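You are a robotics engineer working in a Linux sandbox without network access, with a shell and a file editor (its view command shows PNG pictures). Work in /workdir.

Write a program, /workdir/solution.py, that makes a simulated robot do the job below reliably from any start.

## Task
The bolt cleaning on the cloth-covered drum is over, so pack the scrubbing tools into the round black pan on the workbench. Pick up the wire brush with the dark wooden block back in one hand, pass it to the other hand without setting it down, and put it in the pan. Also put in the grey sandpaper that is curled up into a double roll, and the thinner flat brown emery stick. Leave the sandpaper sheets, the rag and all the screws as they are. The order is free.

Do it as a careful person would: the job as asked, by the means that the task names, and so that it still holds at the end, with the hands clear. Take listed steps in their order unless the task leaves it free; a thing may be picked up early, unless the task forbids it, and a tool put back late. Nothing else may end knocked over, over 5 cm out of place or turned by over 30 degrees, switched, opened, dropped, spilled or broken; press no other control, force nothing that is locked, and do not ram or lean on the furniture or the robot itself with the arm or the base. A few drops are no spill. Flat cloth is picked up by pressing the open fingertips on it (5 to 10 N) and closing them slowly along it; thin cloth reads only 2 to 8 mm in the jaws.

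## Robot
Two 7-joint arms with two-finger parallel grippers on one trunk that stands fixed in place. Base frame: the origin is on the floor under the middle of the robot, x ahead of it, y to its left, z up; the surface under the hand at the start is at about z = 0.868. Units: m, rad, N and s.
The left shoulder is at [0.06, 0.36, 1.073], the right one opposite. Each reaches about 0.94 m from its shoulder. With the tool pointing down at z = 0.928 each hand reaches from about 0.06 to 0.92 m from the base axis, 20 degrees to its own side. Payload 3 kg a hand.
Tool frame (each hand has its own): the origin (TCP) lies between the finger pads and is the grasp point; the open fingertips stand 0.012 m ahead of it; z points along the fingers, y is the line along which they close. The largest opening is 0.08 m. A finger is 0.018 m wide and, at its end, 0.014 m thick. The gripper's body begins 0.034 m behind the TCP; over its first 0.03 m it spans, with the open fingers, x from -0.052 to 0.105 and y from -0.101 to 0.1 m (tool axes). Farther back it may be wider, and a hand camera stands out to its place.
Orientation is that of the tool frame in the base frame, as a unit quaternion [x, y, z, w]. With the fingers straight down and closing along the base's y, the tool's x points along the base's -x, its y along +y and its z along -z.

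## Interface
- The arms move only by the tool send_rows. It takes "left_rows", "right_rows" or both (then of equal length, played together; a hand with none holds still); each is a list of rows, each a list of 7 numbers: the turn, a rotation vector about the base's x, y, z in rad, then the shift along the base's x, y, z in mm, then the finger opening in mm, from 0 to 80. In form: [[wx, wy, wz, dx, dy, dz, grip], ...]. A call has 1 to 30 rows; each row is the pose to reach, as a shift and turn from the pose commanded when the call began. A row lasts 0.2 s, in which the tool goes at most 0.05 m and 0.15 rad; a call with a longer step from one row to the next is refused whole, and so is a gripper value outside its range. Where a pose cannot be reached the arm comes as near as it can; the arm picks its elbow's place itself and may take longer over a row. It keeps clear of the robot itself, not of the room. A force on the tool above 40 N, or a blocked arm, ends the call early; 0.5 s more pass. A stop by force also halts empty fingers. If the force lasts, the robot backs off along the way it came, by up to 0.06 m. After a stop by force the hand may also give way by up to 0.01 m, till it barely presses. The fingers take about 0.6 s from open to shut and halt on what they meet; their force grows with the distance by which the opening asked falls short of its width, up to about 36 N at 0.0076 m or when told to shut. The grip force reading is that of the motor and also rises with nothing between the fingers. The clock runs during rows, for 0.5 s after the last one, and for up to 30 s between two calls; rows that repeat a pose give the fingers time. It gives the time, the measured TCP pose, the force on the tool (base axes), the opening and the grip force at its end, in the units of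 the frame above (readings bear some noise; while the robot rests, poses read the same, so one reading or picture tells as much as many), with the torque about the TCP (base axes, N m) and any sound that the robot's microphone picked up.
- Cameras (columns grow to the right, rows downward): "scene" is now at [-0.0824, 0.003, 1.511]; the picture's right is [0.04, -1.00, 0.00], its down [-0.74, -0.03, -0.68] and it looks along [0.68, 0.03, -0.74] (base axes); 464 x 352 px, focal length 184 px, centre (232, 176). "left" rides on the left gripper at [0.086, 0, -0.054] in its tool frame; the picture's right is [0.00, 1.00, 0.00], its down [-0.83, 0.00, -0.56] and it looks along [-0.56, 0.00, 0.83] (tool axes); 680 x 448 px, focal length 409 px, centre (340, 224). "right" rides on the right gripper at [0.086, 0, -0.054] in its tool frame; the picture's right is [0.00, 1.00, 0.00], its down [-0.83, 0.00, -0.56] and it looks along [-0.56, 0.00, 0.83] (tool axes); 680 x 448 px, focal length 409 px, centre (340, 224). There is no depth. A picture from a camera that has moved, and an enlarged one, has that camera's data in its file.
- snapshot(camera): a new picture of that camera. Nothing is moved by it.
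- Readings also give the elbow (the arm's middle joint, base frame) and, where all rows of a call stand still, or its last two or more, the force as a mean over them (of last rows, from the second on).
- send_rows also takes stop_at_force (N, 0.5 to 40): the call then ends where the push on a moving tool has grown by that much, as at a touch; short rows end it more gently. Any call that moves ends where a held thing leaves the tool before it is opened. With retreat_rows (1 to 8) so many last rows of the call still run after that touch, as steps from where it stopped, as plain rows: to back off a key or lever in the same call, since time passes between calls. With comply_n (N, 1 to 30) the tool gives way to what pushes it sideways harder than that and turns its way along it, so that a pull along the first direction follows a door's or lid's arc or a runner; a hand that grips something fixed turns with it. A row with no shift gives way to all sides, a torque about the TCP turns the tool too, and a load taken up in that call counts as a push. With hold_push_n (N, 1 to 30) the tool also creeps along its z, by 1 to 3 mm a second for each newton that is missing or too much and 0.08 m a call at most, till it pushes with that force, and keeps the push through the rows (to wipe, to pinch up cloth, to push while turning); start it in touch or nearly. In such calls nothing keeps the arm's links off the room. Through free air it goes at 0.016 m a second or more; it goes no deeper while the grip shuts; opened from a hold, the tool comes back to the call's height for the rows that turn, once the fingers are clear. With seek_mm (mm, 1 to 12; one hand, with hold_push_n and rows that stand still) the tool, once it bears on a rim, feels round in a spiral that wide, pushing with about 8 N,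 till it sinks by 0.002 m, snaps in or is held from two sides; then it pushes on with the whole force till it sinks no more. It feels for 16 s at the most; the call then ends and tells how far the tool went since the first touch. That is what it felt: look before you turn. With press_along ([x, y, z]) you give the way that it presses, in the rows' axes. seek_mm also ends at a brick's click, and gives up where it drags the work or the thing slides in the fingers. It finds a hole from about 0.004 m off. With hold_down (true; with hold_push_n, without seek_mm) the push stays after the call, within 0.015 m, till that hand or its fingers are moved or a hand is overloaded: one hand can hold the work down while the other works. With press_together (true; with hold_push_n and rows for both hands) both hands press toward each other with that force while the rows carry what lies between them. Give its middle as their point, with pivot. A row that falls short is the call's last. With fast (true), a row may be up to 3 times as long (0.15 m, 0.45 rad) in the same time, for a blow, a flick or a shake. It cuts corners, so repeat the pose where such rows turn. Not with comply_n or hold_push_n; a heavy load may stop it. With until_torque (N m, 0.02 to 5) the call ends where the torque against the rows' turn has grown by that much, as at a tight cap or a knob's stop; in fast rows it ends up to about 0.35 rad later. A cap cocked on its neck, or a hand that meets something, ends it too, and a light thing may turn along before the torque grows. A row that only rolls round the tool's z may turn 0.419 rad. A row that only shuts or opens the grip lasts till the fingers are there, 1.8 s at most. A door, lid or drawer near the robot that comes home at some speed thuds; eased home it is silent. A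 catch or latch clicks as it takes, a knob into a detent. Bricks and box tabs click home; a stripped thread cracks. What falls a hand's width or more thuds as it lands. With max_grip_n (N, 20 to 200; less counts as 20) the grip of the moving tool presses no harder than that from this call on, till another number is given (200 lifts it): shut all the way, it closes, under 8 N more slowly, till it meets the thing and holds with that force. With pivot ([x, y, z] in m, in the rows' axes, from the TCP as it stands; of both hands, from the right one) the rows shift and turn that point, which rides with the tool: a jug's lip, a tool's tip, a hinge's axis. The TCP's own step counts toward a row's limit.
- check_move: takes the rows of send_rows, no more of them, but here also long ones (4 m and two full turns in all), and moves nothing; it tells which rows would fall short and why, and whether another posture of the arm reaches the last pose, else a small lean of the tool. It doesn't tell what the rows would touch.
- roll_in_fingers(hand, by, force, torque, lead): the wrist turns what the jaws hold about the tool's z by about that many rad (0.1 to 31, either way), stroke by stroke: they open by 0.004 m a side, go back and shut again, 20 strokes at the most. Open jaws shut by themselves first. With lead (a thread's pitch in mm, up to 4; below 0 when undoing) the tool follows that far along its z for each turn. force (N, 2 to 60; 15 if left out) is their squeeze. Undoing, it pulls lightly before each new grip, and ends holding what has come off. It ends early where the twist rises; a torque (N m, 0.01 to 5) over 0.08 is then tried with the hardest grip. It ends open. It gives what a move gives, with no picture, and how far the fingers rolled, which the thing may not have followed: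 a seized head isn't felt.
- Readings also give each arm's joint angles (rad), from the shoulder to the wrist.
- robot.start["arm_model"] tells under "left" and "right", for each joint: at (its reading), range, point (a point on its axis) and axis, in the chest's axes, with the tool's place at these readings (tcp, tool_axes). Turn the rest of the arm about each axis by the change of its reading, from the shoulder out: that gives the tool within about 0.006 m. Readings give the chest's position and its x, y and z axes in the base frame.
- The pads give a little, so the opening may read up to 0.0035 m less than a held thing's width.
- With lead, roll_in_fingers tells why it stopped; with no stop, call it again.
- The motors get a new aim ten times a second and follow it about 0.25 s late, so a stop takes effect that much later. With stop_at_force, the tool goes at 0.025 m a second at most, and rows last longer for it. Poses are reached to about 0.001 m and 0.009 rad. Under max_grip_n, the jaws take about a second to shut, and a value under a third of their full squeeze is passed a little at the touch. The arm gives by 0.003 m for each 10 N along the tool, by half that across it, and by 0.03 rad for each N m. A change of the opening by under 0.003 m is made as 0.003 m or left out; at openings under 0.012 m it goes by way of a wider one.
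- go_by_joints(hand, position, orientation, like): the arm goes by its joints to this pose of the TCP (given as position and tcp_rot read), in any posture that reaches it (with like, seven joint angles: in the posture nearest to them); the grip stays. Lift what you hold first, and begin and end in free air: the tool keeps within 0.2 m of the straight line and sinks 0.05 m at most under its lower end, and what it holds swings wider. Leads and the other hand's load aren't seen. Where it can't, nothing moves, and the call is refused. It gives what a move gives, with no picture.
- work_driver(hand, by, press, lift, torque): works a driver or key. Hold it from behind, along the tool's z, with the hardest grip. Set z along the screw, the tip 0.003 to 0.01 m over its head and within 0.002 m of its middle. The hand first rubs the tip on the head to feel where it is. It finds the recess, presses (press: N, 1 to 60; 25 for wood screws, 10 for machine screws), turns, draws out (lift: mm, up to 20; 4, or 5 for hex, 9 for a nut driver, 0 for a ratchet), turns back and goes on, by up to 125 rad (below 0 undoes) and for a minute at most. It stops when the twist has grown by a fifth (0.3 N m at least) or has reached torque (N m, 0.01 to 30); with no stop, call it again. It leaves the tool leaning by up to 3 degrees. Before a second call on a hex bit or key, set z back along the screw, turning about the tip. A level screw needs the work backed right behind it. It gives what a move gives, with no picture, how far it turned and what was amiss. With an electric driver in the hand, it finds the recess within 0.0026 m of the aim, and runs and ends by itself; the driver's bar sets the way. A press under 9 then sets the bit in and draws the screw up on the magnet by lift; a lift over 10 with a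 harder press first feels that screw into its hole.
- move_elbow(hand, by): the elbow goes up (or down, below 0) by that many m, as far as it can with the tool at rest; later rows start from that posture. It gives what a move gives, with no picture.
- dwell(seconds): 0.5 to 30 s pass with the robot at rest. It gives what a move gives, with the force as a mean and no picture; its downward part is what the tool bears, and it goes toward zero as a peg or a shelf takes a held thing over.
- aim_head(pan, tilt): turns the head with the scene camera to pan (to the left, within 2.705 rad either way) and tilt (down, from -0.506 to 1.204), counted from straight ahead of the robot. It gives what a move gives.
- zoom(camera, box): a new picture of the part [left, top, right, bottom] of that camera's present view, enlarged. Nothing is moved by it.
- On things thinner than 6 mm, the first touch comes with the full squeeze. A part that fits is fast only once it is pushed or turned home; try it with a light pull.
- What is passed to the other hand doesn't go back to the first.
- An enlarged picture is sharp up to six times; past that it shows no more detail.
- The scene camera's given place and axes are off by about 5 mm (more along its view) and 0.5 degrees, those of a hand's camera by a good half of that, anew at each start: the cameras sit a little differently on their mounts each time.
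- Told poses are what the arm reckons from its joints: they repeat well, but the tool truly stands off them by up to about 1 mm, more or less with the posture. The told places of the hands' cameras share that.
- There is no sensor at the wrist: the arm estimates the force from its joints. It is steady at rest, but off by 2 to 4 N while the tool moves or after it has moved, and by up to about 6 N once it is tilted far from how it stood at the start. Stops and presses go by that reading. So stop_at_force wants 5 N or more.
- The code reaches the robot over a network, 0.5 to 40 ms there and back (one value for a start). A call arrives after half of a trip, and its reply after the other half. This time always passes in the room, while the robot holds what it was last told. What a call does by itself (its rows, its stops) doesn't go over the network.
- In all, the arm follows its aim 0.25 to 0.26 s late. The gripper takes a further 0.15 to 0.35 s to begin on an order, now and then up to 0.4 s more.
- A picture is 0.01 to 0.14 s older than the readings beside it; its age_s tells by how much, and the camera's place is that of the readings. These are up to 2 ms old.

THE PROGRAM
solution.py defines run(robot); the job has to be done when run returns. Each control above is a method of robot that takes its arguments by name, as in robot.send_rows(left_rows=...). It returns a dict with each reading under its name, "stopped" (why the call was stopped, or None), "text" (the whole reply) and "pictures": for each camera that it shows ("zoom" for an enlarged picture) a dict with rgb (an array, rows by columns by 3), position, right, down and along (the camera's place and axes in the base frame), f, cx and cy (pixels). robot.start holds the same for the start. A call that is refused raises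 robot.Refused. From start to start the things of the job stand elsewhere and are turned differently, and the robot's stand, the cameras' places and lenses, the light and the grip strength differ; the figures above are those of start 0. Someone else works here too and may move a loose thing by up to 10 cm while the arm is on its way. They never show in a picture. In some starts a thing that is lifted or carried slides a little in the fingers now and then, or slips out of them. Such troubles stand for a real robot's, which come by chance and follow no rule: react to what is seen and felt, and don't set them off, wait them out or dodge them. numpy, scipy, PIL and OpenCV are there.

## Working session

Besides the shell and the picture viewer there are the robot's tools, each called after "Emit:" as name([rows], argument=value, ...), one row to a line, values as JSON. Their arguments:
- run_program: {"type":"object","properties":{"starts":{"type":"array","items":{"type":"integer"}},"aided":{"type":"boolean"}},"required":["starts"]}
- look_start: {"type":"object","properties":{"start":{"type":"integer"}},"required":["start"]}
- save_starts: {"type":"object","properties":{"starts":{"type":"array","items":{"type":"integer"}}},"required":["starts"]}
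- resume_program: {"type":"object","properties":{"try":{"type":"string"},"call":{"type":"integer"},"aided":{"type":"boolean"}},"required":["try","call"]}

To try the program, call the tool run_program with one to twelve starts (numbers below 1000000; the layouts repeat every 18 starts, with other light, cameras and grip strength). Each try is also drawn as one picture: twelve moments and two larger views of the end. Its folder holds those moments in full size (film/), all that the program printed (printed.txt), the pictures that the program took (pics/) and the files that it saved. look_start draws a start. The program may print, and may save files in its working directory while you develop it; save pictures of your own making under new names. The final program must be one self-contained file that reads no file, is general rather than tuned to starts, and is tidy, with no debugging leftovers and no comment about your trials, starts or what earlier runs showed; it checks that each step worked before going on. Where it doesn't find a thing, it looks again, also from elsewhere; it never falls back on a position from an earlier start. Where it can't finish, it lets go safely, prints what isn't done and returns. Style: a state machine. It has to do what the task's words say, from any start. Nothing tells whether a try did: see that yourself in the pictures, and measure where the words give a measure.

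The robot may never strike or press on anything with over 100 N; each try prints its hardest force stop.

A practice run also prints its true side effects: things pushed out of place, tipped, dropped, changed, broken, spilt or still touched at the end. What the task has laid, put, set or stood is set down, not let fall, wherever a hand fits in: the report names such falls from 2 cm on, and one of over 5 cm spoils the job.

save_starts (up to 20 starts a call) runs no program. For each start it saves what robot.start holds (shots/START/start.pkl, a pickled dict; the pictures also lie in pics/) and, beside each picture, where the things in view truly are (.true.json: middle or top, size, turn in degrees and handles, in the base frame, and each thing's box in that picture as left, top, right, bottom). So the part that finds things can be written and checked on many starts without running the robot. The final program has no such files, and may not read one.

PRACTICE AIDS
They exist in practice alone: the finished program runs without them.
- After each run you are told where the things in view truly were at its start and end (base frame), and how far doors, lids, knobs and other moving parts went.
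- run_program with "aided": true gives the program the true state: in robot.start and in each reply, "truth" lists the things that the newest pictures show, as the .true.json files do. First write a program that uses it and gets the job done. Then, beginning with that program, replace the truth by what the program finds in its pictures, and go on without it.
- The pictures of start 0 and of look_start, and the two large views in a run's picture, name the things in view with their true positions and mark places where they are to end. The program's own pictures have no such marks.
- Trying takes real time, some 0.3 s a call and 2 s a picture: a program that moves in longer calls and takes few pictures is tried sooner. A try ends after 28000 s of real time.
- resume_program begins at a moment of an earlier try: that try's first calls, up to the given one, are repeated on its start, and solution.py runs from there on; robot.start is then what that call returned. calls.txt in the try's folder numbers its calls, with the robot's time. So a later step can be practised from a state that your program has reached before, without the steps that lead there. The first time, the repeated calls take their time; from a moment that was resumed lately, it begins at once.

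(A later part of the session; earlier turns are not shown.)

```bash
cd /workdir && ls -la . dev runs && cat build.sh && cat dev/p0_head.py dev/p1_geo.py
```

```text
.:
total 80
drwxr-xr-x  9 agent agent  4096 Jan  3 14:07 .
drwxr-xr-x 22 root  root   4096 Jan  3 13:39 ..
drwxr-xr-x  2 agent agent  4096 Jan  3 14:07 __pycache__
-rwxr-xr-x  1 agent agent   370 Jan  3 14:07 build.sh
drwxr-xr-x  2 agent agent  4096 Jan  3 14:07 dev
drwxr-xr-x  2 agent agent  4096 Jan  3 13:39 pics
drwxr-xr-x 18 agent agent  4096 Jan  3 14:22 runs
drwxr-xr-x 20 agent agent  4096 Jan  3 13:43 shots
-rw-r--r--  1 agent agent 39570 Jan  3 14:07 solution.py
drwxr-xr-x  3 agent agent  4096 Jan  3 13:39 start0
drwxr-xr-x  2 agent agent  4096 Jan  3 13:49 tmp

dev:
total 72
drwxr-xr-x 2 agent agent  4096 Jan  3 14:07 .
drwxr-xr-x 9 agent agent  4096 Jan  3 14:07 ..
-rw-r--r-- 1 agent agent  3608 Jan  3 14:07 hook_log.py
-rw-r--r-- 1 agent agent   683 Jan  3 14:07 hook_truth.py
-rw-r--r-- 1 agent agent  2101 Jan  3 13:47 lib0.py
-rw-r--r-- 1 agent agent  2219 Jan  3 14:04 p0_head.py
-rw-r--r-- 1 agent agent  4455 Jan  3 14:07 p1_geo.py
-rw-r--r-- 1 agent agent 11924 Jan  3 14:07 p3_plan.py
-rw-r--r-- 1 agent agent  5568 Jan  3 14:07 p4_arms.py
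-rw-r--r-- 1 agent agent 11113 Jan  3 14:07 p5_job.py
-rw-r--r-- 1 agent agent  1562 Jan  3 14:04 tplan.py
-rw-r--r-- 1 agent agent  1117 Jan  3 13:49 util.py

runs:
total 72
drwxr-xr-x 18 agent agent 4096 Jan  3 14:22 .
drwxr-xr-x  9 agent agent 4096 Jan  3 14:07 ..
drwxr-xr-x  4 agent agent 4096 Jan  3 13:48 002_start0
drwxr-xr-x  4 agent agent 4096 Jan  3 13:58 003_start0
drwxr-xr-x  4 agent agent 4096 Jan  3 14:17 004_start12
drwxr-xr-x  4 agent agent 4096 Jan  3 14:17 004_start3
drwxr-xr-x  4 agent agent 4096 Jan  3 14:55 005_start0
drwxr-xr-x  4 agent agent 4096 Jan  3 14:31 005_start1
drwxr-xr-x  4 agent agent 4096 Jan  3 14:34 005_start10
drwxr-xr-x  4 agent agent 4096 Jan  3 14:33 005_start11
drwxr-xr-x  4 agent agent 4096 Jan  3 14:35 005_start13
drwxr-xr-x  4 agent agent 4096 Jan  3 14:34 005_start2
drwxr-xr-x  4 agent agent 4096 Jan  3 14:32 005_start4
drwxr-xr-x  4 agent agent 4096 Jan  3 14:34 005_start5
drwxr-xr-x  4 agent agent 4096 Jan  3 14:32 005_start6
drwxr-xr-x  4 agent agent 4096 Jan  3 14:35 005_start7
drwxr-xr-x  4 agent agent 4096 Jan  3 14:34 005_start8
drwxr-xr-x  4 agent agent 4096 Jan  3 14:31 005_start9
#!/bin/bash
cd /workdir/dev
case $1 in
 truth) cat p0_head.py p1_geo.py p3_plan.py p4_arms.py p5_job.py hook_log.py hook_truth.py;;
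 dev) cat p0_head.py p1_geo.py p2_vision.py p3_plan.py p4_arms.py p5_job.py hook_log.py ${2:+$2};;
 final) cat p0_head.py p1_geo.py p2_vision.py p3_plan.py p4_arms.py p5_job.py;;
esac > ../solution.py
python3 -m py_compile ../solution.py
"""Pack the wire brush, the sandpaper roll and the emery stick into the black pan.

The roll and the stick are set down along the two sides of the pan. The brush is then
picked up, passed between the facing hands and set down in the lane left between them.
Lengths are in m and angles in rad; a pose is a 4 x 4 matrix in the base frame.
"""
from dataclasses import dataclass, replace
from enum import Enum, auto

import cv2
import numpy as np
from scipy import ndimage
from scipy.spatial.transform import Rotation


# ---------------------------------------------------------------- the things

BENCH_Z = 0.868
CLOTH_Z = BENCH_Z + 0.001
CLUTTER_Z = BENCH_Z + 0.035
PAN_FLOOR_Z = BENCH_Z + 0.004
PAN_RIM_Z = BENCH_Z + 0.066
PAN_FLOOR_RADIUS = 0.088
PAN_RIM_RADIUS = 0.105
BLOCK_THICKNESS = 0.022
BRISTLE_SPAN = (-0.080, 0.028)


@dataclass(frozen=True)
class Kind:
    name: str
    length: float
    width: float
    height: float
    squeeze: float
    held_gap: tuple


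ROLL = Kind("sandpaper roll", 0.123, 0.029, 0.017, 20, (0.010, 0.034))
STICK = Kind("emery stick", 0.102, 0.017, 0.009, 20, (0.005, 0.023))
BRUSH = Kind("wire brush", 0.170, 0.051, 0.048, 200, (0.016, 0.060))
KINDS = (ROLL, STICK, BRUSH)


@dataclass(frozen=True, eq=False)
class Spot:
    """A thing at rest. A brush on its side has its bare end towards its own +x and its
    bristles towards y * bristles; bristles is 0 for any other lie and any other thing."""
    kind: Kind
    xy: np.ndarray
    yaw: float
    base: float = CLOTH_Z
    bristles: int = 0

    @property
    def pose(self):
        return make_pose([*self.xy, self.base + self.kind.height / 2], turn_about("z", self.yaw))

    def local(self, points):
        """The x and y of points in the thing's own axes."""
        return (points[..., :2] - self.xy) @ turn_about("z", self.yaw)[:2, :2]


def footprint(kind, bristles=0):
    """The rectangles (x0, x1, y0, y1) that a thing covers, in its own axes."""
    x, y = kind.length / 2, kind.width / 2
    if not bristles:
        return [(-x, x, -y, y)]
    back, face, tips = -bristles * y, bristles * (BLOCK_THICKNESS - y), bristles * y
    return [(-x, x, *sorted((back, face))), (*BRISTLE_SPAN, *sorted((face, tips)))]


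# ---------------------------------------------------------------- geometry and the arms' build

HANDS = ("left", "right")
OTHER = {"left": "right", "right": "left"}
SIDE = {"left": 1, "right": -1}
SHOULDER = {hand: np.array([0.06, 0.36 * SIDE[hand], 1.073]) for hand in HANDS}
UPPER_ARM, FOREARM, WRIST_OFFSET, TOOL_LENGTH = 0.3266, 0.3928, 0.088, 0.207
TWIST_MIDDLE, TWIST_HALF_RANGE = -0.785, 2.862
MAX_OPENING = 0.08
FINGER_TIP = 0.012
CAMERA_PLACE = np.array([0.086, 0.0, -0.054])
CAMERA_LEAN = np.radians(34)
UP = np.array([0.0, 0.0, 1.0])


def unit(vectors):
    return vectors / np.maximum(np.linalg.norm(vectors, axis=-1, keepdims=True), 1e-9)


def dot(a, b):
    return np.sum(a * b, axis=-1)


def wrap(angle, period=2 * np.pi):
    return (angle + period / 2) % period - period / 2


def heading(angle):
    return np.stack([np.cos(angle), np.sin(angle)], axis=-1)


def combinations(*ranges):
    """Every combination of the values, as one flat array for each range."""
    return [grid.ravel() for grid in np.meshgrid(*ranges, indexing="ij")]


def lattice(xs, ys, zs):
    return np.stack(combinations(xs, ys, zs), axis=-1).astype(float)


def turn_about(axis, angle):
    turn = np.asarray(angle, float)[..., None] * np.eye(3)["xyz".index(axis)]
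    return Rotation.from_rotvec(turn).as_matrix()


def make_pose(position, rotation=np.eye(3)):
    position = np.asarray(position, float)
    pose = np.zeros((*np.broadcast_shapes(position.shape[:-1], rotation.shape[:-2]), 4, 4))
    pose[..., :3, :3], pose[..., :3, 3], pose[..., 3, 3] = rotation, position, 1
    return pose


def tool_rotation(yaw, pitch=0.0, roll=0.0):
    """Fingers down; at yaw 0 the camera is on the robot's side, and pitch raises its side."""
    return turn_about("z", yaw) @ turn_about("y", np.pi + pitch) @ turn_about("x", roll)


def raised(pose, height):
    return make_pose(np.asarray(height)[..., None] * UP) @ pose


def at_height(pose, z):
    return raised(pose, z - pose[..., 2, 3])


def backed_off(pose, distance):
    return pose @ make_pose([0, 0, -distance])


def transform(pose, points):
    return points @ np.swapaxes(pose[..., :3, :3], -1, -2) + pose[..., None, :3, 3]


def difference(a, b):
    """The distance and the angle between two poses."""
    turn = Rotation.from_matrix(a[:3, :3] @ b[:3, :3].T)
    return np.linalg.norm(a[:3, 3] - b[:3, 3]), turn.magnitude()


def azimuth(hand, xy):
    return np.arctan2(xy[1] - SHOULDER[hand][1], xy[0] - SHOULDER[hand][0])


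def posture(hand, poses):
    """The shoulder-to-wrist distance and the last joint's angle of an elbow-up arm."""
    x, z = poses[..., :3, 0], poses[..., :3, 2]
    flange = poses[..., :3, 3] - TOOL_LENGTH * z - SHOULDER[hand]
    forearm = flange
    for _ in range(3):
        outward = unit(forearm - dot(forearm, z)[..., None] * z)
        wrist = flange - WRIST_OFFSET * outward
        stretch, line = np.linalg.norm(wrist, axis=-1), unit(wrist)
        cosine = (stretch ** 2 + FOREARM ** 2 - UPPER_ARM ** 2) / (2 * stretch * FOREARM)
        droop = 0.7 * np.arccos(np.clip(cosine, -1, 1))[..., None]
        forearm = line * np.cos(droop) - unit(UP - line[..., 2:] * line) * np.sin(droop)
    twist = -SIDE[hand] * np.arctan2(dot(np.cross(outward, -x), z), dot(outward, -x))
    return stretch, TWIST_MIDDLE + wrap(twist - TWIST_MIDDLE)


def excess(value, limit, scale):
    return (np.maximum(value - limit, 0) / scale) ** 2


def strain(hand, poses):
    """A cost for poses near the arm's limits; infinite beyond them."""
    stretch, twist = posture(hand, poses)
    spare = TWIST_HALF_RANGE - np.abs(twist - TWIST_MIDDLE)
    cost = excess(stretch, 0.685, 0.015) + excess(-stretch, -0.36, 0.04) + excess(-spare, -0.5, 0.2)
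    return np.where((stretch > 0.714) | (spare < 0.1), np.inf, cost)


def finger_points(opening):
    tips = [lattice([-0.009, 0.009], side * (opening / 2 + np.array([0, 0.014])), [FINGER_TIP])
            for side in (-1, 1)]
    backs = lattice([-0.010, 0.010], np.array([-1, 1]) * (opening / 2 + 0.026), [-0.024])
    return np.vstack([*tips, backs])


BODY_POINTS = np.vstack([
    lattice([-0.018, 0, 0.018], np.linspace(-0.093, 0.093, 25), [-0.034]),
    lattice([-0.021, 0, 0.021], [-0.101, 0.101], [-0.044]),
    lattice([-0.052, -0.044, -0.036, -0.028], [-0.017, 0, 0.017], [-0.044]),
    lattice([0.082, 0.090, 0.098, 0.106], [-0.013, 0.013], [-0.049]),
    lattice(np.linspace(0.035, 0.075, 6), [0], [-0.068]),
])
```

```bash
cd /workdir && cat dev/p3_plan.py
```

```text
# ---------------------------------------------------------------- planning

TRAVEL_Z = BENCH_Z + 0.115
LANE_HALF_WIDTH = 0.034
TIP_CLEARANCE = {ROLL: 0.003, STICK: 0.0018}
BRUSH_GRIP_DEPTH = 0.011
PASS_Z = BENCH_Z + 0.195
PASS_SPACING = 0.028


@dataclass(frozen=True, eq=False)
class Hold:
    """A thing in a hand; pose is the thing's in the tool frame, with its z towards the palm."""
    kind: Kind
    hand: str
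    pose: np.ndarray
    bristles: int = 0

    @property
    def pitch(self):
        return np.arctan2(self.pose[0, 2], -self.pose[2, 2])

    @property
    def along(self):
        """Where the fingers are along the thing's own x."""
        return np.linalg.inv(self.pose)[0, 3]

    @property
    def sign(self):
        """1 if the thing's own x points to the camera's side, else -1."""
        return np.sign(self.pose[0, 0])


@dataclass(frozen=True, eq=False)
class Grasp:
    pose: np.ndarray
    opening: float
    hold: Hold
    cost: float


@dataclass(frozen=True, eq=False)
class Placing:
    """The tool's pose where the thing, or the hand before it, meets the pan."""
    pose: np.ndarray
    floor_gap: float
    cost: float


@dataclass
class Scene:
    pan: np.ndarray
    spots: dict

    def in_pan(self, spot):
        return np.linalg.norm(spot.xy - self.pan) < PAN_FLOOR_RADIUS

    def contents(self):
        return [spot for spot in self.spots.values() if self.in_pan(spot)]

    def heights(self, points, margin, without=None):
        """The top of whatever is known to be under the points, each thing grown by margin."""
        radius = np.linalg.norm(points[..., :2] - self.pan, axis=-1)
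        top = np.interp(radius + margin, [PAN_FLOOR_RADIUS, PAN_RIM_RADIUS - 0.002],
                        [PAN_FLOOR_Z, PAN_RIM_Z])
        top[radius - margin > PAN_RIM_RADIUS] = BENCH_Z
        for spot in self.spots.values():
            if spot.kind is not without:
                x, y = np.moveaxis(spot.local(points), -1, 0)
                for x0, x1, y0, y1 in footprint(spot.kind, spot.bristles):
                    over = (x > x0 - margin) & (x < x1 + margin) & (y > y0 - margin) & (y < y1 + margin)
                    top[over] = np.maximum(top[over], spot.base + spot.kind.height)
        return top

    def lane_yaw(self):
        """The direction in which the things are to lie in the pan."""
        for spot in self.contents():
            return spot.yaw
        nearest = min(HANDS, key=lambda hand: np.linalg.norm(self.pan - SHOULDER[hand][:2]))
        return azimuth(nearest, self.pan)


def underside(hold):
    """Points on the held thing's lower face, in the tool frame."""
    faces = [lattice(np.linspace(x0, x1, 7), [y0, (y0 + y1) / 2, y1], [-hold.kind.height / 2])
             for x0, x1, y0, y1 in footprint(hold.kind, hold.bristles)]
    return transform(hold.pose, np.vstack(faces))


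def release_opening(kind):
    return kind.width + 0.010


def plan_placing(hold, scene, quick=False):
    """The pose that lays the held thing lowest in the pan, clear of the brush's lane.

    The hand is as wide as the pan, so it leans sideways, one end inside and one over the rim."""
    brush = hold.kind is BRUSH
    if brush:
        across, rolls = np.arange(-0.021, 0.022, 0.007 if quick else 0.003), [0]
    else:
        across, rolls = np.arange(-0.06, 0.061, 0.012 if quick else 0.004), [-22, -16, -11, 0, 11, 16, 22]
    turns = [0, 180] if quick else [0, 180, -8, 8, 172, 188, *range(30, 180, 30), *range(210, 360, 30)]
    turn, v, slope, roll = combinations(np.radians(turns), across, np.radians([0, -7, 7]), np.radians(rolls))
    lane = scene.lane_yaw()
    rotation = tool_rotation(lane + turn, hold.pitch + slope, roll)
    middle = rotation @ hold.pose[:3, 3]
    xy = scene.pan + v[:, None] * heading(lane + turn + np.pi / 2) - middle[:, :2]
    poses = make_pose(np.column_stack([xy, np.zeros(len(xy))]), rotation)

    def touch_height(points, margin):
        return (scene.heights(points, margin, without=hold.kind) - points[..., 2]).max(axis=-1)

    thing = transform(poses, underside(hold))
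    fingers = transform(poses, finger_points(release_opening(hold.kind)))
    body = transform(poses, BODY_POINTS)
    thing_z = touch_height(thing, 0.001)
    z = np.max([thing_z, touch_height(fingers, 0.003), touch_height(body, 0.005) + 0.003,
                CLUTTER_Z - 0.01 - body[..., 2].min(axis=-1)], axis=0)
    floor_gap = z + thing[..., 2].min(axis=-1) - PAN_FLOOR_Z
    fall = z + middle[:, 2] - PAN_FLOOR_Z - hold.kind.height / 2
    poses = raised(poses, z)

    cost = (fall / 0.004 + (z - thing_z) / 0.004 + excess(fall, 0.012, 0.003)
            + (touch_height(thing, 0.005) - thing_z) / 0.02 + (roll / 0.3) ** 2 + (slope / 0.2) ** 2
            + strain(hold.hand, at_height(poses, TRAVEL_Z)))
    if not brush and not any(spot.kind is BRUSH for spot in scene.contents()):
        offset = dot(thing[..., :2] - scene.pan, heading(lane + np.pi / 2))
        clear = np.maximum(offset.min(axis=-1), -offset.max(axis=-1))
        cost += np.maximum(LANE_HALF_WIDTH + 0.006 - clear, 0) / 0.003
    cost[fall > 0.04] = np.inf
    best = np.argmin(cost)
    return Placing(poses[best], floor_gap[best], cost[best])


def hold_of(kind, hand, sign, along, pitch, bristles):
    """The hold that results from shutting the fingers at a place along a thing's x."""
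    rotation = tool_rotation(np.pi * (sign > 0), pitch)
    if kind is BRUSH:
        z = kind.height / 2 - BRUSH_GRIP_DEPTH
    else:
        z = TIP_CLEARANCE[kind] - kind.height / 2 - (finger_points(0) @ rotation[2]).min()
    return Hold(kind, hand, np.linalg.inv(make_pose([along, 0, z], rotation)), bristles)


def possible_holds(kind, hand, bristles, signs=(-1, 1)):
    """Holds that keep the fingers on the thing's full width, each with a cost."""
    if kind is not BRUSH:
        places, pitches = np.arange(-0.03, 0.031, 0.015), [0, 8, 15, 22, 30, 38]
    elif bristles:
        places, pitches = [-0.06, -0.045, -0.03, -0.016, 0, 0.014], [-13, -7, 0, 8, 15, 22, 30]
    else:
        places, pitches = [-0.015, 0, 0.015], [-13, -7, 0, 8, 15, 22, 30]
    return [(hold_of(kind, hand, sign, along, pitch, bristles), (along / 0.03) ** 2 + (pitch / 0.35) ** 2)
            for sign, along, pitch in zip(*combinations(signs, places, np.radians(pitches)))]


def plan_receiving(given, scene, cache):
    """The other hand's hold on the brush, from the opposite side, and its cost."""
    hand, options = OTHER[given.hand], [(None, np.inf)]
    for hold, cost in possible_holds(BRUSH, hand, -given.bristles, signs=[given.sign]):
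        if abs(hold.along - given.along) >= PASS_SPACING and hold.pitch >= -1e-6:
            options.append((hold, cost + placing_cost(hold, scene, cache)))
    return min(options, key=lambda option: option[1])


def placing_cost(hold, scene, cache):
    key = (hold.hand, hold.sign * hold.bristles, hold.sign if hold.bristles else 0,
           round(hold.sign * hold.along, 4), round(hold.pitch, 3))
    if key not in cache:
        cache[key] = plan_placing(hold, scene, quick=True).cost
    return cache[key]


def grasp_options(spot, hand, scene, litter=None):
    """Grasps that are in reach and clear of the other things.

    A light thing may be taken askew; the shutting fingers turn it into line."""
    kind = spot.kind
    holds, hold_costs = zip(*possible_holds(kind, hand, spot.bristles))
    skews = np.radians([0] if kind is BRUSH else [0, -15, 15, -28, 28, -40, 40, -50, 50])
    index, skew = combinations(np.arange(len(holds)), skews)
    poses = spot.pose @ np.linalg.inv([hold.pose for hold in holds])[index]
    poses[:, :3, :3] = turn_about("z", skew) @ poses[:, :3, :3]
    spare = 0.024 if kind is BRUSH else 0.016
    openings = kind.width / np.cos(skew) + 0.018 * np.abs(np.tan(skew)) + spare
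    fingers = transform(poses, np.array([finger_points(opening) for opening in openings]))
    body = transform(poses, BODY_POINTS)

    def clearance(points, margin):
        return (points[..., 2] - scene.heights(points, margin, without=kind)).min(axis=-1)

    lowest = body[..., 2].min(axis=-1)
    cost = (np.array(hold_costs)[index] + (skew / 0.4) ** 2 + strain(hand, at_height(poses, TRAVEL_Z))
            + excess(-lowest, -CLUTTER_Z - 0.008, 0.008)
            + 3 * (clearance(body, 0.008) < 0.003) + 3 * (clearance(fingers, 0.006) < -0.001))
    if litter is not None:
        cost += 12 * litter(fingers[:, :8])
    blocked = (clearance(body, 0.003) < 0.001) | (clearance(fingers, 0.001) < -0.001)
    cost[blocked | (openings > MAX_OPENING) | (lowest < spot.base + kind.height + 0.001)] = np.inf
    return [Grasp(poses[i], openings[i], holds[index[i]], cost[i]) for i in np.argsort(cost)
            if np.isfinite(cost[i])]


def plan_grasp(spot, scene, hands, to_pass, litter=None):
    """The cheapest grasp from which the thing can go on into the pan, or None."""
    best, cache = None, {}
    for hand in hands:
        for grasp in grasp_options(spot, hand, scene, litter):
            if best is not None and grasp.cost > best.cost:
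                break
            onward = (plan_receiving(grasp.hold, scene, cache)[1] if to_pass
                      else placing_cost(grasp.hold, scene, cache))
            if np.isfinite(onward) and (best is None or grasp.cost + onward < best.cost):
                best = replace(grasp, cost=grasp.cost + onward)
    return best


@dataclass(frozen=True, eq=False)
class Meeting:
    """Where the brush is passed: the hands lie level and face each other, cameras towards the robot."""
    middle: np.ndarray
    yaw: np.ndarray

    def brush(self, hold, swing):
        rotation = (turn_about("z", self.yaw) @ turn_about("x", -SIDE[hold.hand] * swing)
                    @ turn_about("z", np.pi * (hold.sign > 0)))
        return make_pose(self.middle, rotation)

    def passing(self, hold):
        return self.brush(hold, np.pi / 2) @ np.linalg.inv(hold.pose)

    def showing(self, hold):
        """The holder's pose that turns the brush's side towards the watching hand."""
        return self.brush(hold, 0) @ np.linalg.inv(hold.pose)

    def watching(self, hand):
        rotation = turn_about("z", self.yaw) @ turn_about("x", -SIDE[hand] * np.pi / 2) @ tool_rotation(0.0)
        return make_pose(self.middle, rotation) @ make_pose([0.05, 0, -0.19])


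def plan_meeting(given, taken, wanted_xy):
    """The meeting nearest to wanted_xy that suits both arms, or None."""
    dx, dy, yaw = combinations(np.arange(-0.3, 0.01, 0.02), np.arange(-0.2, 0.21, 0.025),
                               np.radians(np.arange(-30, 31, 10)))
    middles = np.column_stack([wanted_xy[0] + dx, wanted_xy[1] + dy, np.full(len(dx), PASS_Z)])
    meetings = Meeting(middles, yaw)
    cost = (dx ** 2 + dy ** 2) / 0.05 ** 2 + (yaw / 0.3) ** 2
    for hold in (given, taken):
        for poses in (meetings.passing(hold), meetings.showing(hold), meetings.watching(hold.hand)):
            cost += strain(hold.hand, poses)
    best = np.argmin(cost)
    return Meeting(middles[best], yaw[best]) if np.isfinite(cost[best]) else None


def plan_view(hand, target, distance, yaw):
    """A pose whose camera looks down on target from about that distance and tool yaw, or None."""
    turn, pitch, scale = combinations(np.radians(np.arange(-180, 180, 15)),
                                      np.radians([30, 22, 14, 5, -5, -15]), [1, 0.85, 1.2])
    rotation = tool_rotation(yaw + turn, pitch)
    lean = CAMERA_LEAN - 0.08
    to_target = CAMERA_PLACE + (distance * scale)[:, None] * np.array([-np.sin(lean), 0, np.cos(lean)])
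    poses = make_pose(target - np.einsum("nij,nj->ni", rotation, to_target), rotation)
    cost = strain(hand, poses) + (turn / 0.7) ** 2 + ((lean - pitch) / 0.25) ** 2 + ((scale - 1) / 0.15) ** 2
    cost[poses[:, 2, 3] < TRAVEL_Z] = np.inf
    best = np.argmin(cost)
    return poses[best] if np.isfinite(cost[best]) else None
```

```bash
cd /workdir && cat dev/p4_arms.py dev/p5_job.py
```

```text
# ---------------------------------------------------------------- the arms

FAST, CAREFUL, CREEP = 0.045, 0.025, 0.002
TURN_PER_ROW = 0.13
ROWS_PER_CALL = 30


class Trouble(Exception):
    """A step did not go as planned."""


class Slipped(Trouble):
    """The held thing is no longer between the fingers."""


def swing_and_yaw(hand, pose):
    """A tool's lean from straight down, and its yaw, unwrapped within the last joint's range."""
    z = pose[:3, 2]
    swing = unit(np.cross(-UP, z)) * np.arccos(np.clip(-z[2], -1, 1))
    x = Rotation.from_rotvec(-swing).apply(pose[:3, 0])
    expected = azimuth(hand, pose[:2, 3]) + SIDE[hand] * posture(hand, pose)[1]
    return swing, expected + wrap(np.arctan2(-x[1], -x[0]) - expected)


def steps_between(hand, start, end, stride):
    (swing0, yaw0), (swing1, yaw1) = swing_and_yaw(hand, start), swing_and_yaw(hand, end)
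    shift = end[:3, 3] - start[:3, 3]
    turn = np.linalg.norm(swing1 - swing0) + abs(yaw1 - yaw0)
    count = int(np.ceil(max(np.linalg.norm(shift) / stride, turn / TURN_PER_ROW, 1e-3)))
    part = np.arange(1, count + 1) / count
    swings = Rotation.from_rotvec(swing0 + part[:, None] * (swing1 - swing0)).as_matrix()
    return list(make_pose(start[:3, 3] + part[:, None] * shift,
                          swings @ tool_rotation(yaw0 + part * (yaw1 - yaw0))))


class Arms:
    """Moves the hands to absolute poses and watches what they hold."""

    def __init__(self, robot):
        self.robot = robot
        self.reading = robot.start
        self.aim = {hand: self.pose(hand) for hand in HANDS}
        self.opening = dict.fromkeys(HANDS, MAX_OPENING)
        self.holds = {}

    def pose(self, hand):
        rotation = Rotation.from_quat(self.reading[f"{hand}_tcp_rot"]).as_matrix()
        return make_pose(self.reading[f"{hand}_position"], rotation)

    def gap(self, hand):
        return self.reading[f"{hand}_finger_gap"]

    def grips(self, hand, kind):
        return kind.held_gap[0] < self.gap(hand) < kind.held_gap[1] and self.reading[f"{hand}_grip_force"] > 4

    def _row(self, hand, pose):
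        aim = self.aim[hand]
        turn = Rotation.from_matrix(pose[:3, :3] @ aim[:3, :3].T).as_rotvec()
        return [float(value) for value in (*turn, *(pose[:3, 3] - aim[:3, 3]) * 1000, self.opening[hand] * 1000)]

    def _send(self, steps, **options):
        rows = {f"{hand}_rows": [self._row(hand, pose) for pose in poses] for hand, poses in steps.items()}
        self.reading = self.robot.send_rows(**rows, **options)
        stopped = self.reading["stopped"]
        for hand, poses in steps.items():
            reached = self.pose(hand)
            distance, angle = difference(reached, poses[-1])
            if stopped or distance > 0.005 or angle > 0.03:
                self.aim[hand] = reached
            else:
                self.aim[hand] = make_pose(0.7 * poses[-1][:3, 3] + 0.3 * reached[:3, 3], poses[-1][:3, :3])
        for hand, hold in self.holds.items():
            if not self.grips(hand, hold.kind):
                raise Slipped(f"the {hold.kind.name} left the {hand} hand")
        return stopped

    def _follow(self, routes, stride, **options):
        steps = {hand: [pose for start, end in zip([self.aim[hand], *route], route)
                        for pose in steps_between(hand, start, end, stride)] for hand, route in routes.items()}
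        count = max(len(poses) for poses in steps.values())
        for first in range(0, count, ROWS_PER_CALL):
            indices = range(first, min(first + ROWS_PER_CALL, count))
            stopped = self._send({hand: [poses[min(i, len(poses) - 1)] for i in indices]
                                  for hand, poses in steps.items()}, **options)
            if stopped:
                return stopped
        return None

    def move(self, routes, stride=None, tolerance=0.008):
        """Take each hand of routes through its poses; raises Trouble if one does not get there."""
        stride = stride or (CAREFUL if self.holds else FAST)
        stopped = self._follow(routes, stride)
        if stopped:
            raise Trouble(stopped)
        for hand, route in routes.items():
            distance, angle = difference(self.pose(hand), route[-1])
            if distance > tolerance or angle > 10 * tolerance:
                raise Trouble(f"the {hand} hand fell short by {distance:.3f} m and {angle:.2f} rad")

    def feel(self, hand, pose, force=5, stride=CREEP):
        """Go towards pose until something is touched; tells whether it was."""
        return bool(self._follow({hand: [pose]}, stride, stop_at_force=force))

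    def route_over(self, hand, *poses):
        """A route through the poses that crosses above everything on the drum and the bench."""
        ends = (self.aim[hand], *poses)
        lifted = [at_height(pose, max(pose[2, 3], TRAVEL_Z)) for pose in ends]
        return (lifted if self.aim[hand][2, 3] < TRAVEL_Z - 0.005 else lifted[1:]) + (
            [poses[-1]] if poses[-1][2, 3] < TRAVEL_Z - 1e-6 else [])

    def set_opening(self, hand, opening, **options):
        self.opening[hand] = min(opening, MAX_OPENING)
        self._send({hand: [self.aim[hand]]}, **options)

    def shut(self, hand, kind):
        """Shut the fingers; tells whether the thing is between them."""
        self.set_opening(hand, 0, max_grip_n=kind.squeeze)
        self._send({hand: [self.aim[hand]] * 2})
        return self.grips(hand, kind)

    def release(self, hand, opening):
        self.holds.pop(hand, None)
        self.set_opening(hand, opening)


# ---------------------------------------------------------------- the job

MAX_TROUBLES = 14
MAX_CORRECTIONS = 5
SEARCH_AREA = [(x, y) for x in (0.70, 0.45, 0.92) for y in (-0.10, -0.35, 0.18)]


class State(Enum):
    SURVEY = auto()
    CHOOSE = auto()
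    APPROACH = auto()
    GRASP = auto()
    PASS = auto()
    CARRY = auto()
    SET_DOWN = auto()
    INSPECT = auto()
    RECOVER = auto()
    FINISH = auto()
    END = auto()


def parking_pose(hand):
    return make_pose([0.42, 0.50 * SIDE[hand], BENCH_Z + 0.27], tool_rotation(0.0))


def tool_yaw(hand, pose):
    return swing_and_yaw(hand, pose)[1]


class Job:
    def __init__(self, robot):
        self.robot = robot
        self.arms = Arms(robot)
        self.eyes = Eyes(robot, self.arms)
        self.scene = Scene(None, {})
        self.kind = None
        self.grasp = None
        self.placing = None
        self.receiver = None
        self.crossing = None
        self.troubles = 0

    def run(self):
        handlers = {
            State.SURVEY: self.survey, State.CHOOSE: self.choose, State.APPROACH: self.approach,
            State.GRASP: self.take, State.PASS: self.pass_over, State.CARRY: self.carry,
            State.SET_DOWN: self.set_down, State.INSPECT: self.inspect, State.RECOVER: self.recover,
            State.FINISH: self.finish,
        }
        state = State.SURVEY
        while state is not State.END:
            self.trace(state)
            try:
                state = handlers[state]()
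            except (Trouble, self.robot.Refused) as trouble:
                print(f"{state.name.lower()}: {trouble}")
                self.troubles += 1
                state = State.RECOVER if self.troubles < MAX_TROUBLES else State.END

    def trace(self, state):
        pass

    @property
    def hold(self):
        return next(iter(self.arms.holds.values()))

    def left_to_do(self):
        return [kind for kind in KINDS
                if kind not in self.scene.spots or not self.scene.in_pan(self.scene.spots[kind])
                or (kind is BRUSH and self.receiver is None)]

    def go(self, hand, *poses, tolerance=0.008):
        """Move one hand over the things, the other one out of its way first."""
        other, parked = OTHER[hand], parking_pose(OTHER[hand])
        if difference(self.arms.aim[other], parked)[0] > 0.02:
            self.arms.move({other: self.arms.route_over(other, parked)}, tolerance=0.05)
        self.arms.move({hand: self.arms.route_over(hand, *poses)}, tolerance=tolerance)

    def look(self, hand):
        """Update the scene from the hand's camera; returns what was seen."""
        pan, spots = self.eyes.look(hand, self.scene)
        if pan is not None:
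            self.scene.pan = pan
        self.scene.spots.update(spots)
        return set(spots) | ({"pan"} if pan is not None else set())

    def look_at(self, xy, distance, hand=None, yaw=None):
        hands = [hand] if hand else sorted(HANDS, key=lambda h: np.linalg.norm(xy - SHOULDER[h][:2]))
        for hand in hands:
            start_yaw = tool_yaw(hand, self.arms.aim[hand]) if yaw is None else yaw
            pose = plan_view(hand, np.array([*xy, CLOTH_Z]), distance, start_yaw)
            if pose is not None:
                self.arms.opening[hand] = 0 if hand in self.arms.holds else MAX_OPENING
                self.go(hand, pose, tolerance=0.05)
                return self.look(hand)
        return set()

    def search(self, wanted, near=None):
        """Look around until the wanted thing is seen; tells whether it was."""
        places = [np.array(xy) for xy in SEARCH_AREA]
        if near is not None:
            places = [near] + sorted(places, key=lambda xy: np.linalg.norm(xy - near))
        return any(wanted in self.look_at(xy, 0.34) for xy in places)

    def survey(self):
        for hand in HANDS:
            self.look(hand)
        if self.scene.pan is None and not self.search("pan"):
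            return State.FINISH
        for kind in KINDS:
            if kind not in self.scene.spots:
                self.search(kind)
        if BRUSH in self.scene.spots:
            self.crossing = 0.6 * self.scene.spots[BRUSH].xy + 0.4 * self.scene.pan
        return State.CHOOSE

    def plan_for(self, kind, hands=HANDS):
        passed = kind is BRUSH and self.receiver is not None
        return plan_grasp(self.scene.spots[kind], self.scene, [self.receiver] if passed else hands,
                          kind is BRUSH and not passed)

    def choose(self):
        for kind in self.left_to_do():
            if kind in self.scene.spots or self.search(kind):
                self.kind, self.grasp = kind, self.plan_for(kind)
                if self.grasp is not None:
                    return State.APPROACH
        return State.FINISH

    def approach(self):
        """Come down to the thing in stages, looking again at each."""
        kind, hand = self.kind, self.grasp.hold.hand
        spot = self.scene.spots[kind]
        if kind not in self.look_at(spot.xy, 0.26, hand, tool_yaw(hand, self.grasp.pose)):
            del self.scene.spots[kind]
            self.search(kind, spot.xy)
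            raise Trouble(f"the {kind.name} is not where it was seen")
        self.grasp = self.plan_for(kind)
        for _ in range(MAX_CORRECTIONS):
            if self.grasp is None:
                raise Trouble(f"no grasp for the {kind.name}")
            hand, before = self.grasp.hold.hand, self.scene.spots[kind]
            self.arms.opening[hand] = self.grasp.opening
            self.go(hand, raised(self.grasp.pose, 0.06))
            if kind not in self.look(hand):
                raise Trouble(f"the {kind.name} is not under the hand")
            now = self.scene.spots[kind]
            turn = wrap(now.yaw - before.yaw, np.pi)
            if np.linalg.norm(now.xy - before.xy) < 0.008 and abs(turn) < 0.1:
                moved = replace(before, xy=now.xy, yaw=before.yaw + turn)
                self.grasp = replace(self.grasp, pose=moved.pose @ np.linalg.inv(before.pose) @ self.grasp.pose)
                return State.GRASP
            self.grasp = self.plan_for(kind)
        raise Trouble(f"the {kind.name} does not stay in place")

    def take(self):
        kind, hold, pose = self.kind, self.grasp.hold, self.grasp.pose
        hand = hold.hand
        self.arms.move({hand: [raised(pose, 0.045)]})
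        if self.arms.feel(hand, raised(pose, 0.004), force=8, stride=0.005):
            raise Trouble(f"the hand met something above the {kind.name}")
        self.arms.feel(hand, pose)
        if not self.arms.shut(hand, kind):
            raise Trouble(f"the fingers missed the {kind.name}")
        self.arms.holds[hand] = hold
        self.last_seen = self.scene.spots.pop(kind).xy
        self.arms.move({hand: [at_height(pose, TRAVEL_Z)]}, tolerance=0.02)
        return State.PASS if kind is BRUSH and self.receiver is None else State.CARRY

    def pass_over(self):
        given = self.hold
        giver, receiver = given.hand, OTHER[given.hand]
        taken = plan_receiving(given, self.scene, {})[0]
        meeting = taken and plan_meeting(given, taken, self.crossing)
        if meeting is None:
            raise Trouble("no way to pass the brush")
        self.arms.opening[receiver] = MAX_OPENING
        self.arms.move({giver: [meeting.showing(given)], receiver: [meeting.watching(receiver)]})
        given = self.arms.holds[giver] = self.eyes.measure_hold(given)
        taken = plan_receiving(given, self.scene, {})[0] or taken
        pose = meeting.passing(taken)
        self.arms.move({giver: [meeting.passing(given)], receiver: [backed_off(pose, 0.10)]})
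        self.arms.move({receiver: [backed_off(pose, 0.04)]})
        if self.arms.feel(receiver, pose, force=8, stride=0.005):
            raise Trouble("the receiving hand met something")
        if not self.arms.shut(receiver, BRUSH):
            raise Trouble("the receiving hand missed the brush")
        self.arms.holds[receiver] = taken
        self.arms.release(giver, MAX_OPENING)
        self.receiver = receiver
        self.arms.move({giver: [backed_off(self.arms.aim[giver], 0.07), meeting.watching(giver)]}, tolerance=0.03)
        self.arms.move({receiver: [meeting.showing(taken)]})
        self.arms.holds[receiver] = self.eyes.measure_hold(taken)
        return State.CARRY

    def carry(self):
        """Bring the thing over its place in the pan, until a look from there shows the pan unmoved."""
        hold = self.hold
        for _ in range(MAX_CORRECTIONS):
            self.placing, before = plan_placing(hold, self.scene), self.scene.pan
            if not np.isfinite(self.placing.cost):
                raise Trouble(f"the pan is out of the {hold.hand} hand's reach")
            self.go(hold.hand, at_height(self.placing.pose, TRAVEL_Z + 0.01), tolerance=0.015)
            if "pan" not in self.look(hold.hand):
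                if "pan" not in self.look_at(before, 0.34, hold.hand):
                    raise Trouble("the pan is not where it was seen")
            elif np.linalg.norm(self.scene.pan - before) < 0.008:
                self.placing = replace(self.placing, pose=make_pose([*(self.scene.pan - before), 0]) @ self.placing.pose)
                return State.SET_DOWN
        raise Trouble("the pan does not stay in place")

    def set_down(self):
        hold, pose = self.hold, self.placing.pose
        self.arms.move({hold.hand: [at_height(pose, TRAVEL_Z), raised(pose, 0.06)]}, tolerance=0.015)
        if not self.arms.feel(hold.hand, raised(pose, 0.008), force=6, stride=0.005):
            self.arms.feel(hold.hand, raised(pose, -self.placing.floor_gap - 0.002))
        above = self.arms.pose(hold.hand)[2, 3] - pose[2, 3] + self.placing.floor_gap
        if above > 0.016:
            raise Trouble(f"the {hold.kind.name} was stopped {above:.3f} m above the pan's floor")
        self.arms.release(hold.hand, self.arms.gap(hold.hand) + 0.014)
        self.arms.move({hold.hand: [at_height(pose, TRAVEL_Z)]}, stride=CAREFUL, tolerance=0.02)
        self.hand = hold.hand
        return State.INSPECT

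    def inspect(self):
        self.look_at(self.scene.pan, 0.28, self.hand)
        return State.CHOOSE

    def recover(self):
        for hand, hold in list(self.arms.holds.items()):
            if not self.arms.grips(hand, hold.kind):
                del self.arms.holds[hand]
                self.arms.set_opening(hand, MAX_OPENING)
                if not self.arms.holds:
                    self.search(hold.kind, self.arms.pose(hand)[:2, 3])
        if self.arms.holds:
            return State.PASS if self.kind is BRUSH and self.receiver is None else State.CARRY
        for hand in HANDS:
            if self.arms.opening[hand] == 0:
                self.arms.set_opening(hand, 0.04)
        return State.CHOOSE

    def finish(self):
        for hand in HANDS:
            self.arms.move({hand: self.arms.route_over(hand, parking_pose(hand))}, tolerance=0.1)
        print("not done:", [kind.name for kind in self.left_to_do()])
        return State.END


def run(robot):
    Job(robot).run()
```

```bash
cd /workdir && cat dev/hook_log.py dev/hook_truth.py dev/util.py dev/tplan.py
```

```text
# ================= development hooks
import pickle as _pk, builtins as _bi, json as _js, traceback as _tb
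_LOG=open('log.txt','w')
def log(*a): _bi.print(*a,file=_LOG,flush=True)
def print(*a): log('PRINT',*a); _bi.print(*a)
NAMES={ROLL:'curled sandpaper roll',STICK:'rolled emery stick',BRUSH:'wire brush','pan':'black drain pan'}
class Spy:
    def __init__(s,r):
        s.r=r; s.start=r.start; s.Refused=r.Refused; s.truth={}; s.n=0; s.calls=0; s.job=None; s.state=None; s.seen=set(); s.note(r.start)
    def note(s,rep):
        s.seen=set()
        for t in rep.get('truth',[]):
            if t['name'] in NAMES.values():
                s.seen.add(t['name']); o=s.truth.get(t['name']); s.truth[t['name']]=t
                held=[h for h in (s.job.arms.holds.values() if s.job else []) if NAMES[h.kind]==t['name']]
                if held and 'left_position' in rep:
                    h=held[-1]; P=make_pose(rep[h.hand+'_position'],Rotation.from_quat(rep[h.hand+'_tcp_rot']).as_matrix())
                    e=P[:3,:3].T@(np.array(t['centre'])-P[:3,3])-h.pose[:3,3]
                    log('      inhand',h.hand,np.round(e*1000),'tilt',t['tilt'])
                elif not held and o and (np.linalg.norm(np.subtract(o['centre'],t['centre']))>0.003 or abs(wrap(o['yaw']-t['yaw'],360))>3):
                    log('   MOVED',t['name'],o['centre'],o['yaw'],'->',t['centre'],t['yaw'],'tilt',t['tilt'])
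    def send_rows(s,**k):
        s.calls+=1; r=s.r.send_rows(**k)
        for h in HANDS:
            if h+'_rows' in k:
                log(f"  #{s.calls} t{r['time']:.1f} {h[0]} n{len(k[h+'_rows'])}",r[h+'_position'],'q',np.round(r[h+'_joint angles'],1).tolist(),'F',r[h+'_ft_force'],'gap',r[h+'_finger_gap'],r[h+'_grip_force'],('STOP '+r['stopped'][:150]) if r['stopped'] else '')
        extra=[l for l in r['text'].split('\n') if not l.startswith(('left_','right_','time','chest','head pan','left joints','right joints','stopped'))]
        if extra: log('      TEXT',extra)
        s.note(r); return r
    def __getattr__(s,name):
        f=getattr(s.r,name)
        def g(**k):
            s.calls+=1; r=f(**k); s.note(r)
            if name in('snapshot','zoom'):
                pic=dict(list(r['pictures'].values())[0]); s.n+=1; a=s.job.arms
                fn=f"v{s.n:02d}_{s.state.name}_{k['camera'][0]}"; cv2.imwrite(fn+'.png',pic.pop('rgb')[...,::-1]); log(f'  #{s.calls} PIC',fn)
                _pk.dump(dict(pic=pic,hand=k['camera'],truth={n:dict(t,fresh=n in s.seen) for n,t in s.truth.items()},all=r.get('truth'),reading={x:y for x,y in a.reading.items() if x not in('pictures','truth','arm_model','text')},
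                    holds={h:(o.kind.name,o.pose,o.bristles) for h,o in a.holds.items()},kind=s.job.kind and s.job.kind.name),open(fn+'.pkl','wb'))
            return r
        return g
class DevJob(Job):
    def trace(s,state):
        s.robot.state=state; log('STATE',state.name,s.kind and s.kind.name)
        if state is State.GRASP:
            g=s.grasp; log('   grasp',g.hold.hand,np.round(g.pose[:3,3],4),'along %.0f pitch %.0f sign %d open %.0f cost %.1f'%(g.hold.along*1000,np.degrees(g.hold.pitch),g.hold.sign,g.opening*1000,g.cost))
        if state is State.SET_DOWN:
            p=s.placing; log('   placing',np.round(p.pose[:3,3],4),'roll %.0f gap %.0f cost %.1f'%(np.degrees(np.arcsin(p.pose[2,1])),p.floor_gap*1000,p.cost))
def run(robot):
    spy=Spy(robot); job=DevJob(spy); spy.job=job
    try: job.run()
    except Exception: log(_tb.format_exc()); raise
    for n,t in spy.truth.items(): log('END',n,t['centre'],t['yaw'],t['tilt'],t['foot_top_z'])
class Eyes:
    def __init__(s,robot,arms): s.r=robot; s.arms=arms
    def look(s,hand,scene):
        s.r.snapshot(camera=hand); T=s.r.truth; seen=s.r.seen
        pan=np.array(T[NAMES['pan']]['centre'][:2]) if NAMES['pan'] in seen else None
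        out={}
        for k in KINDS:
            if NAMES[k] in seen and k not in [h.kind for h in s.arms.holds.values()]:
                t=T[NAMES[k]]
                out[k]=Spot(k,np.array(t['centre'][:2]),np.radians(t['yaw']),CLOTH_Z,0 if k is not BRUSH or not 60<t['tilt']<120 else -1 if s.r.job.receiver is None else 1)
        return pan,out
    def measure_hold(s,hold):
        s.r.snapshot(camera=OTHER[hold.hand]); return hold
import numpy as np, cv2, pickle
from scipy.spatial.transform import Rotation as Rot
def proj(pic,P):
    d=P-pic['position']; z=d@pic['along']
    return np.stack([pic['cx']+pic['f']*(d@pic['right'])/z,pic['cy']+pic['f']*(d@pic['down'])/z],-1)
def plane(pic,o,a,b,ra,rb,res,grid=0.01):
    A=np.arange(ra[0],ra[1],res);B=np.arange(rb[0],rb[1],res)
    P=o+A[None,:,None]*a+B[:,None,None]*b
    uv=(proj(pic,P)-0.5).astype(np.float32)
    im=cv2.remap(pic['rgb'],uv[...,0],uv[...,1],cv2.INTER_CUBIC)[...,::-1].copy()
    if grid:
        ov=im.copy()
        for g in np.arange(np.ceil(ra[0]/grid),ra[1]/grid):
            x=int((g*grid-ra[0])/res); cv2.line(ov,(x,0),(x,9999),(0,0,255) if g%5==0 else (0,255,0),1)
            if g%2==0: cv2.putText(im,'%d'%round(g*grid*1000),(x+1,12),0,0.4,(255,0,0),1)
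        for g in np.arange(np.ceil(rb[0]/grid),rb[1]/grid):
            y=int((g*grid-rb[0])/res); cv2.line(ov,(0,y),(9999,y),(0,0,255) if g%5==0 else (0,255,0),1)
            if g%2==0: cv2.putText(im,'%d'%round(g*grid*1000),(1,y-1),0,0.4,(255,0,0),1)
        im=cv2.addWeighted(im,0.75,ov,0.25,0)
    return im
import json,time,sys
exec(''.join(open(f'dev/{n}.py').read() for n in ('p0_head','p1_geo','p3_plan')))
NAMES={ROLL:'curled sandpaper roll',STICK:'rolled emery stick',BRUSH:'wire brush'}
def load(s):
    T={}
    for c in ['scene','left','right']:
        for t in json.load(open(f'shots/{s}/pics/000_{c}.true.json'))['things']: T[t['name']]=t
    sp={k:Spot(k,np.array(T[n]['centre'][:2]),np.radians(T[n]['yaw']),CLOTH_Z,-1 if k is BRUSH else 0) for k,n in NAMES.items()}
    return Scene(np.array(T['black drain pan']['centre'][:2]),sp)
def sim(sc):
    out=[];ok=True
    for k in KINDS:
        g=plan_grasp(sc.spots[k],sc,HANDS,k is BRUSH)
        if g is None: out.append(f'{k.name[:5]} NONE'); ok=False; continue
        h=g.hold; rel=np.linalg.inv(sc.spots[k].pose)@g.pose
        skew=np.degrees(wrap(np.arctan2(rel[1,1],rel[0,1])-np.pi/2,np.pi))
        s=f'{h.hand[0]} q7 {posture(h.hand,g.pose)[1]:.1f} a{h.sign*h.along*1000:+.0f} p{np.degrees(h.pitch):.0f} sk{skew:.0f}'
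        if k is BRUSH:
            h,_=plan_receiving(h,sc,{}); s+=f' >a{h.sign*h.along*1000:+.0f} p{np.degrees(h.pitch):.0f}'
        pl=plan_placing(h,sc); T=pl.pose@h.pose
        s+=f' r{np.degrees(np.arcsin(pl.pose[2,1])):.0f} fall{(T[2,3]-PAN_FLOOR_Z-k.height/2)*1000:.0f} gap{pl.floor_gap*1000:.0f} c{g.cost:.0f}'
        sc.spots[k]=Spot(k,T[:2,3],np.arctan2(T[1,0],T[0,0]),PAN_FLOOR_Z,h.bristles)
        out.append(s)
    return ok,' | '.join(out)
if __name__=='__main__':
    for s in range(18):
        t=time.time(); print(s,sim(load(s))[1],f'{time.time()-t:.1f}s')
```

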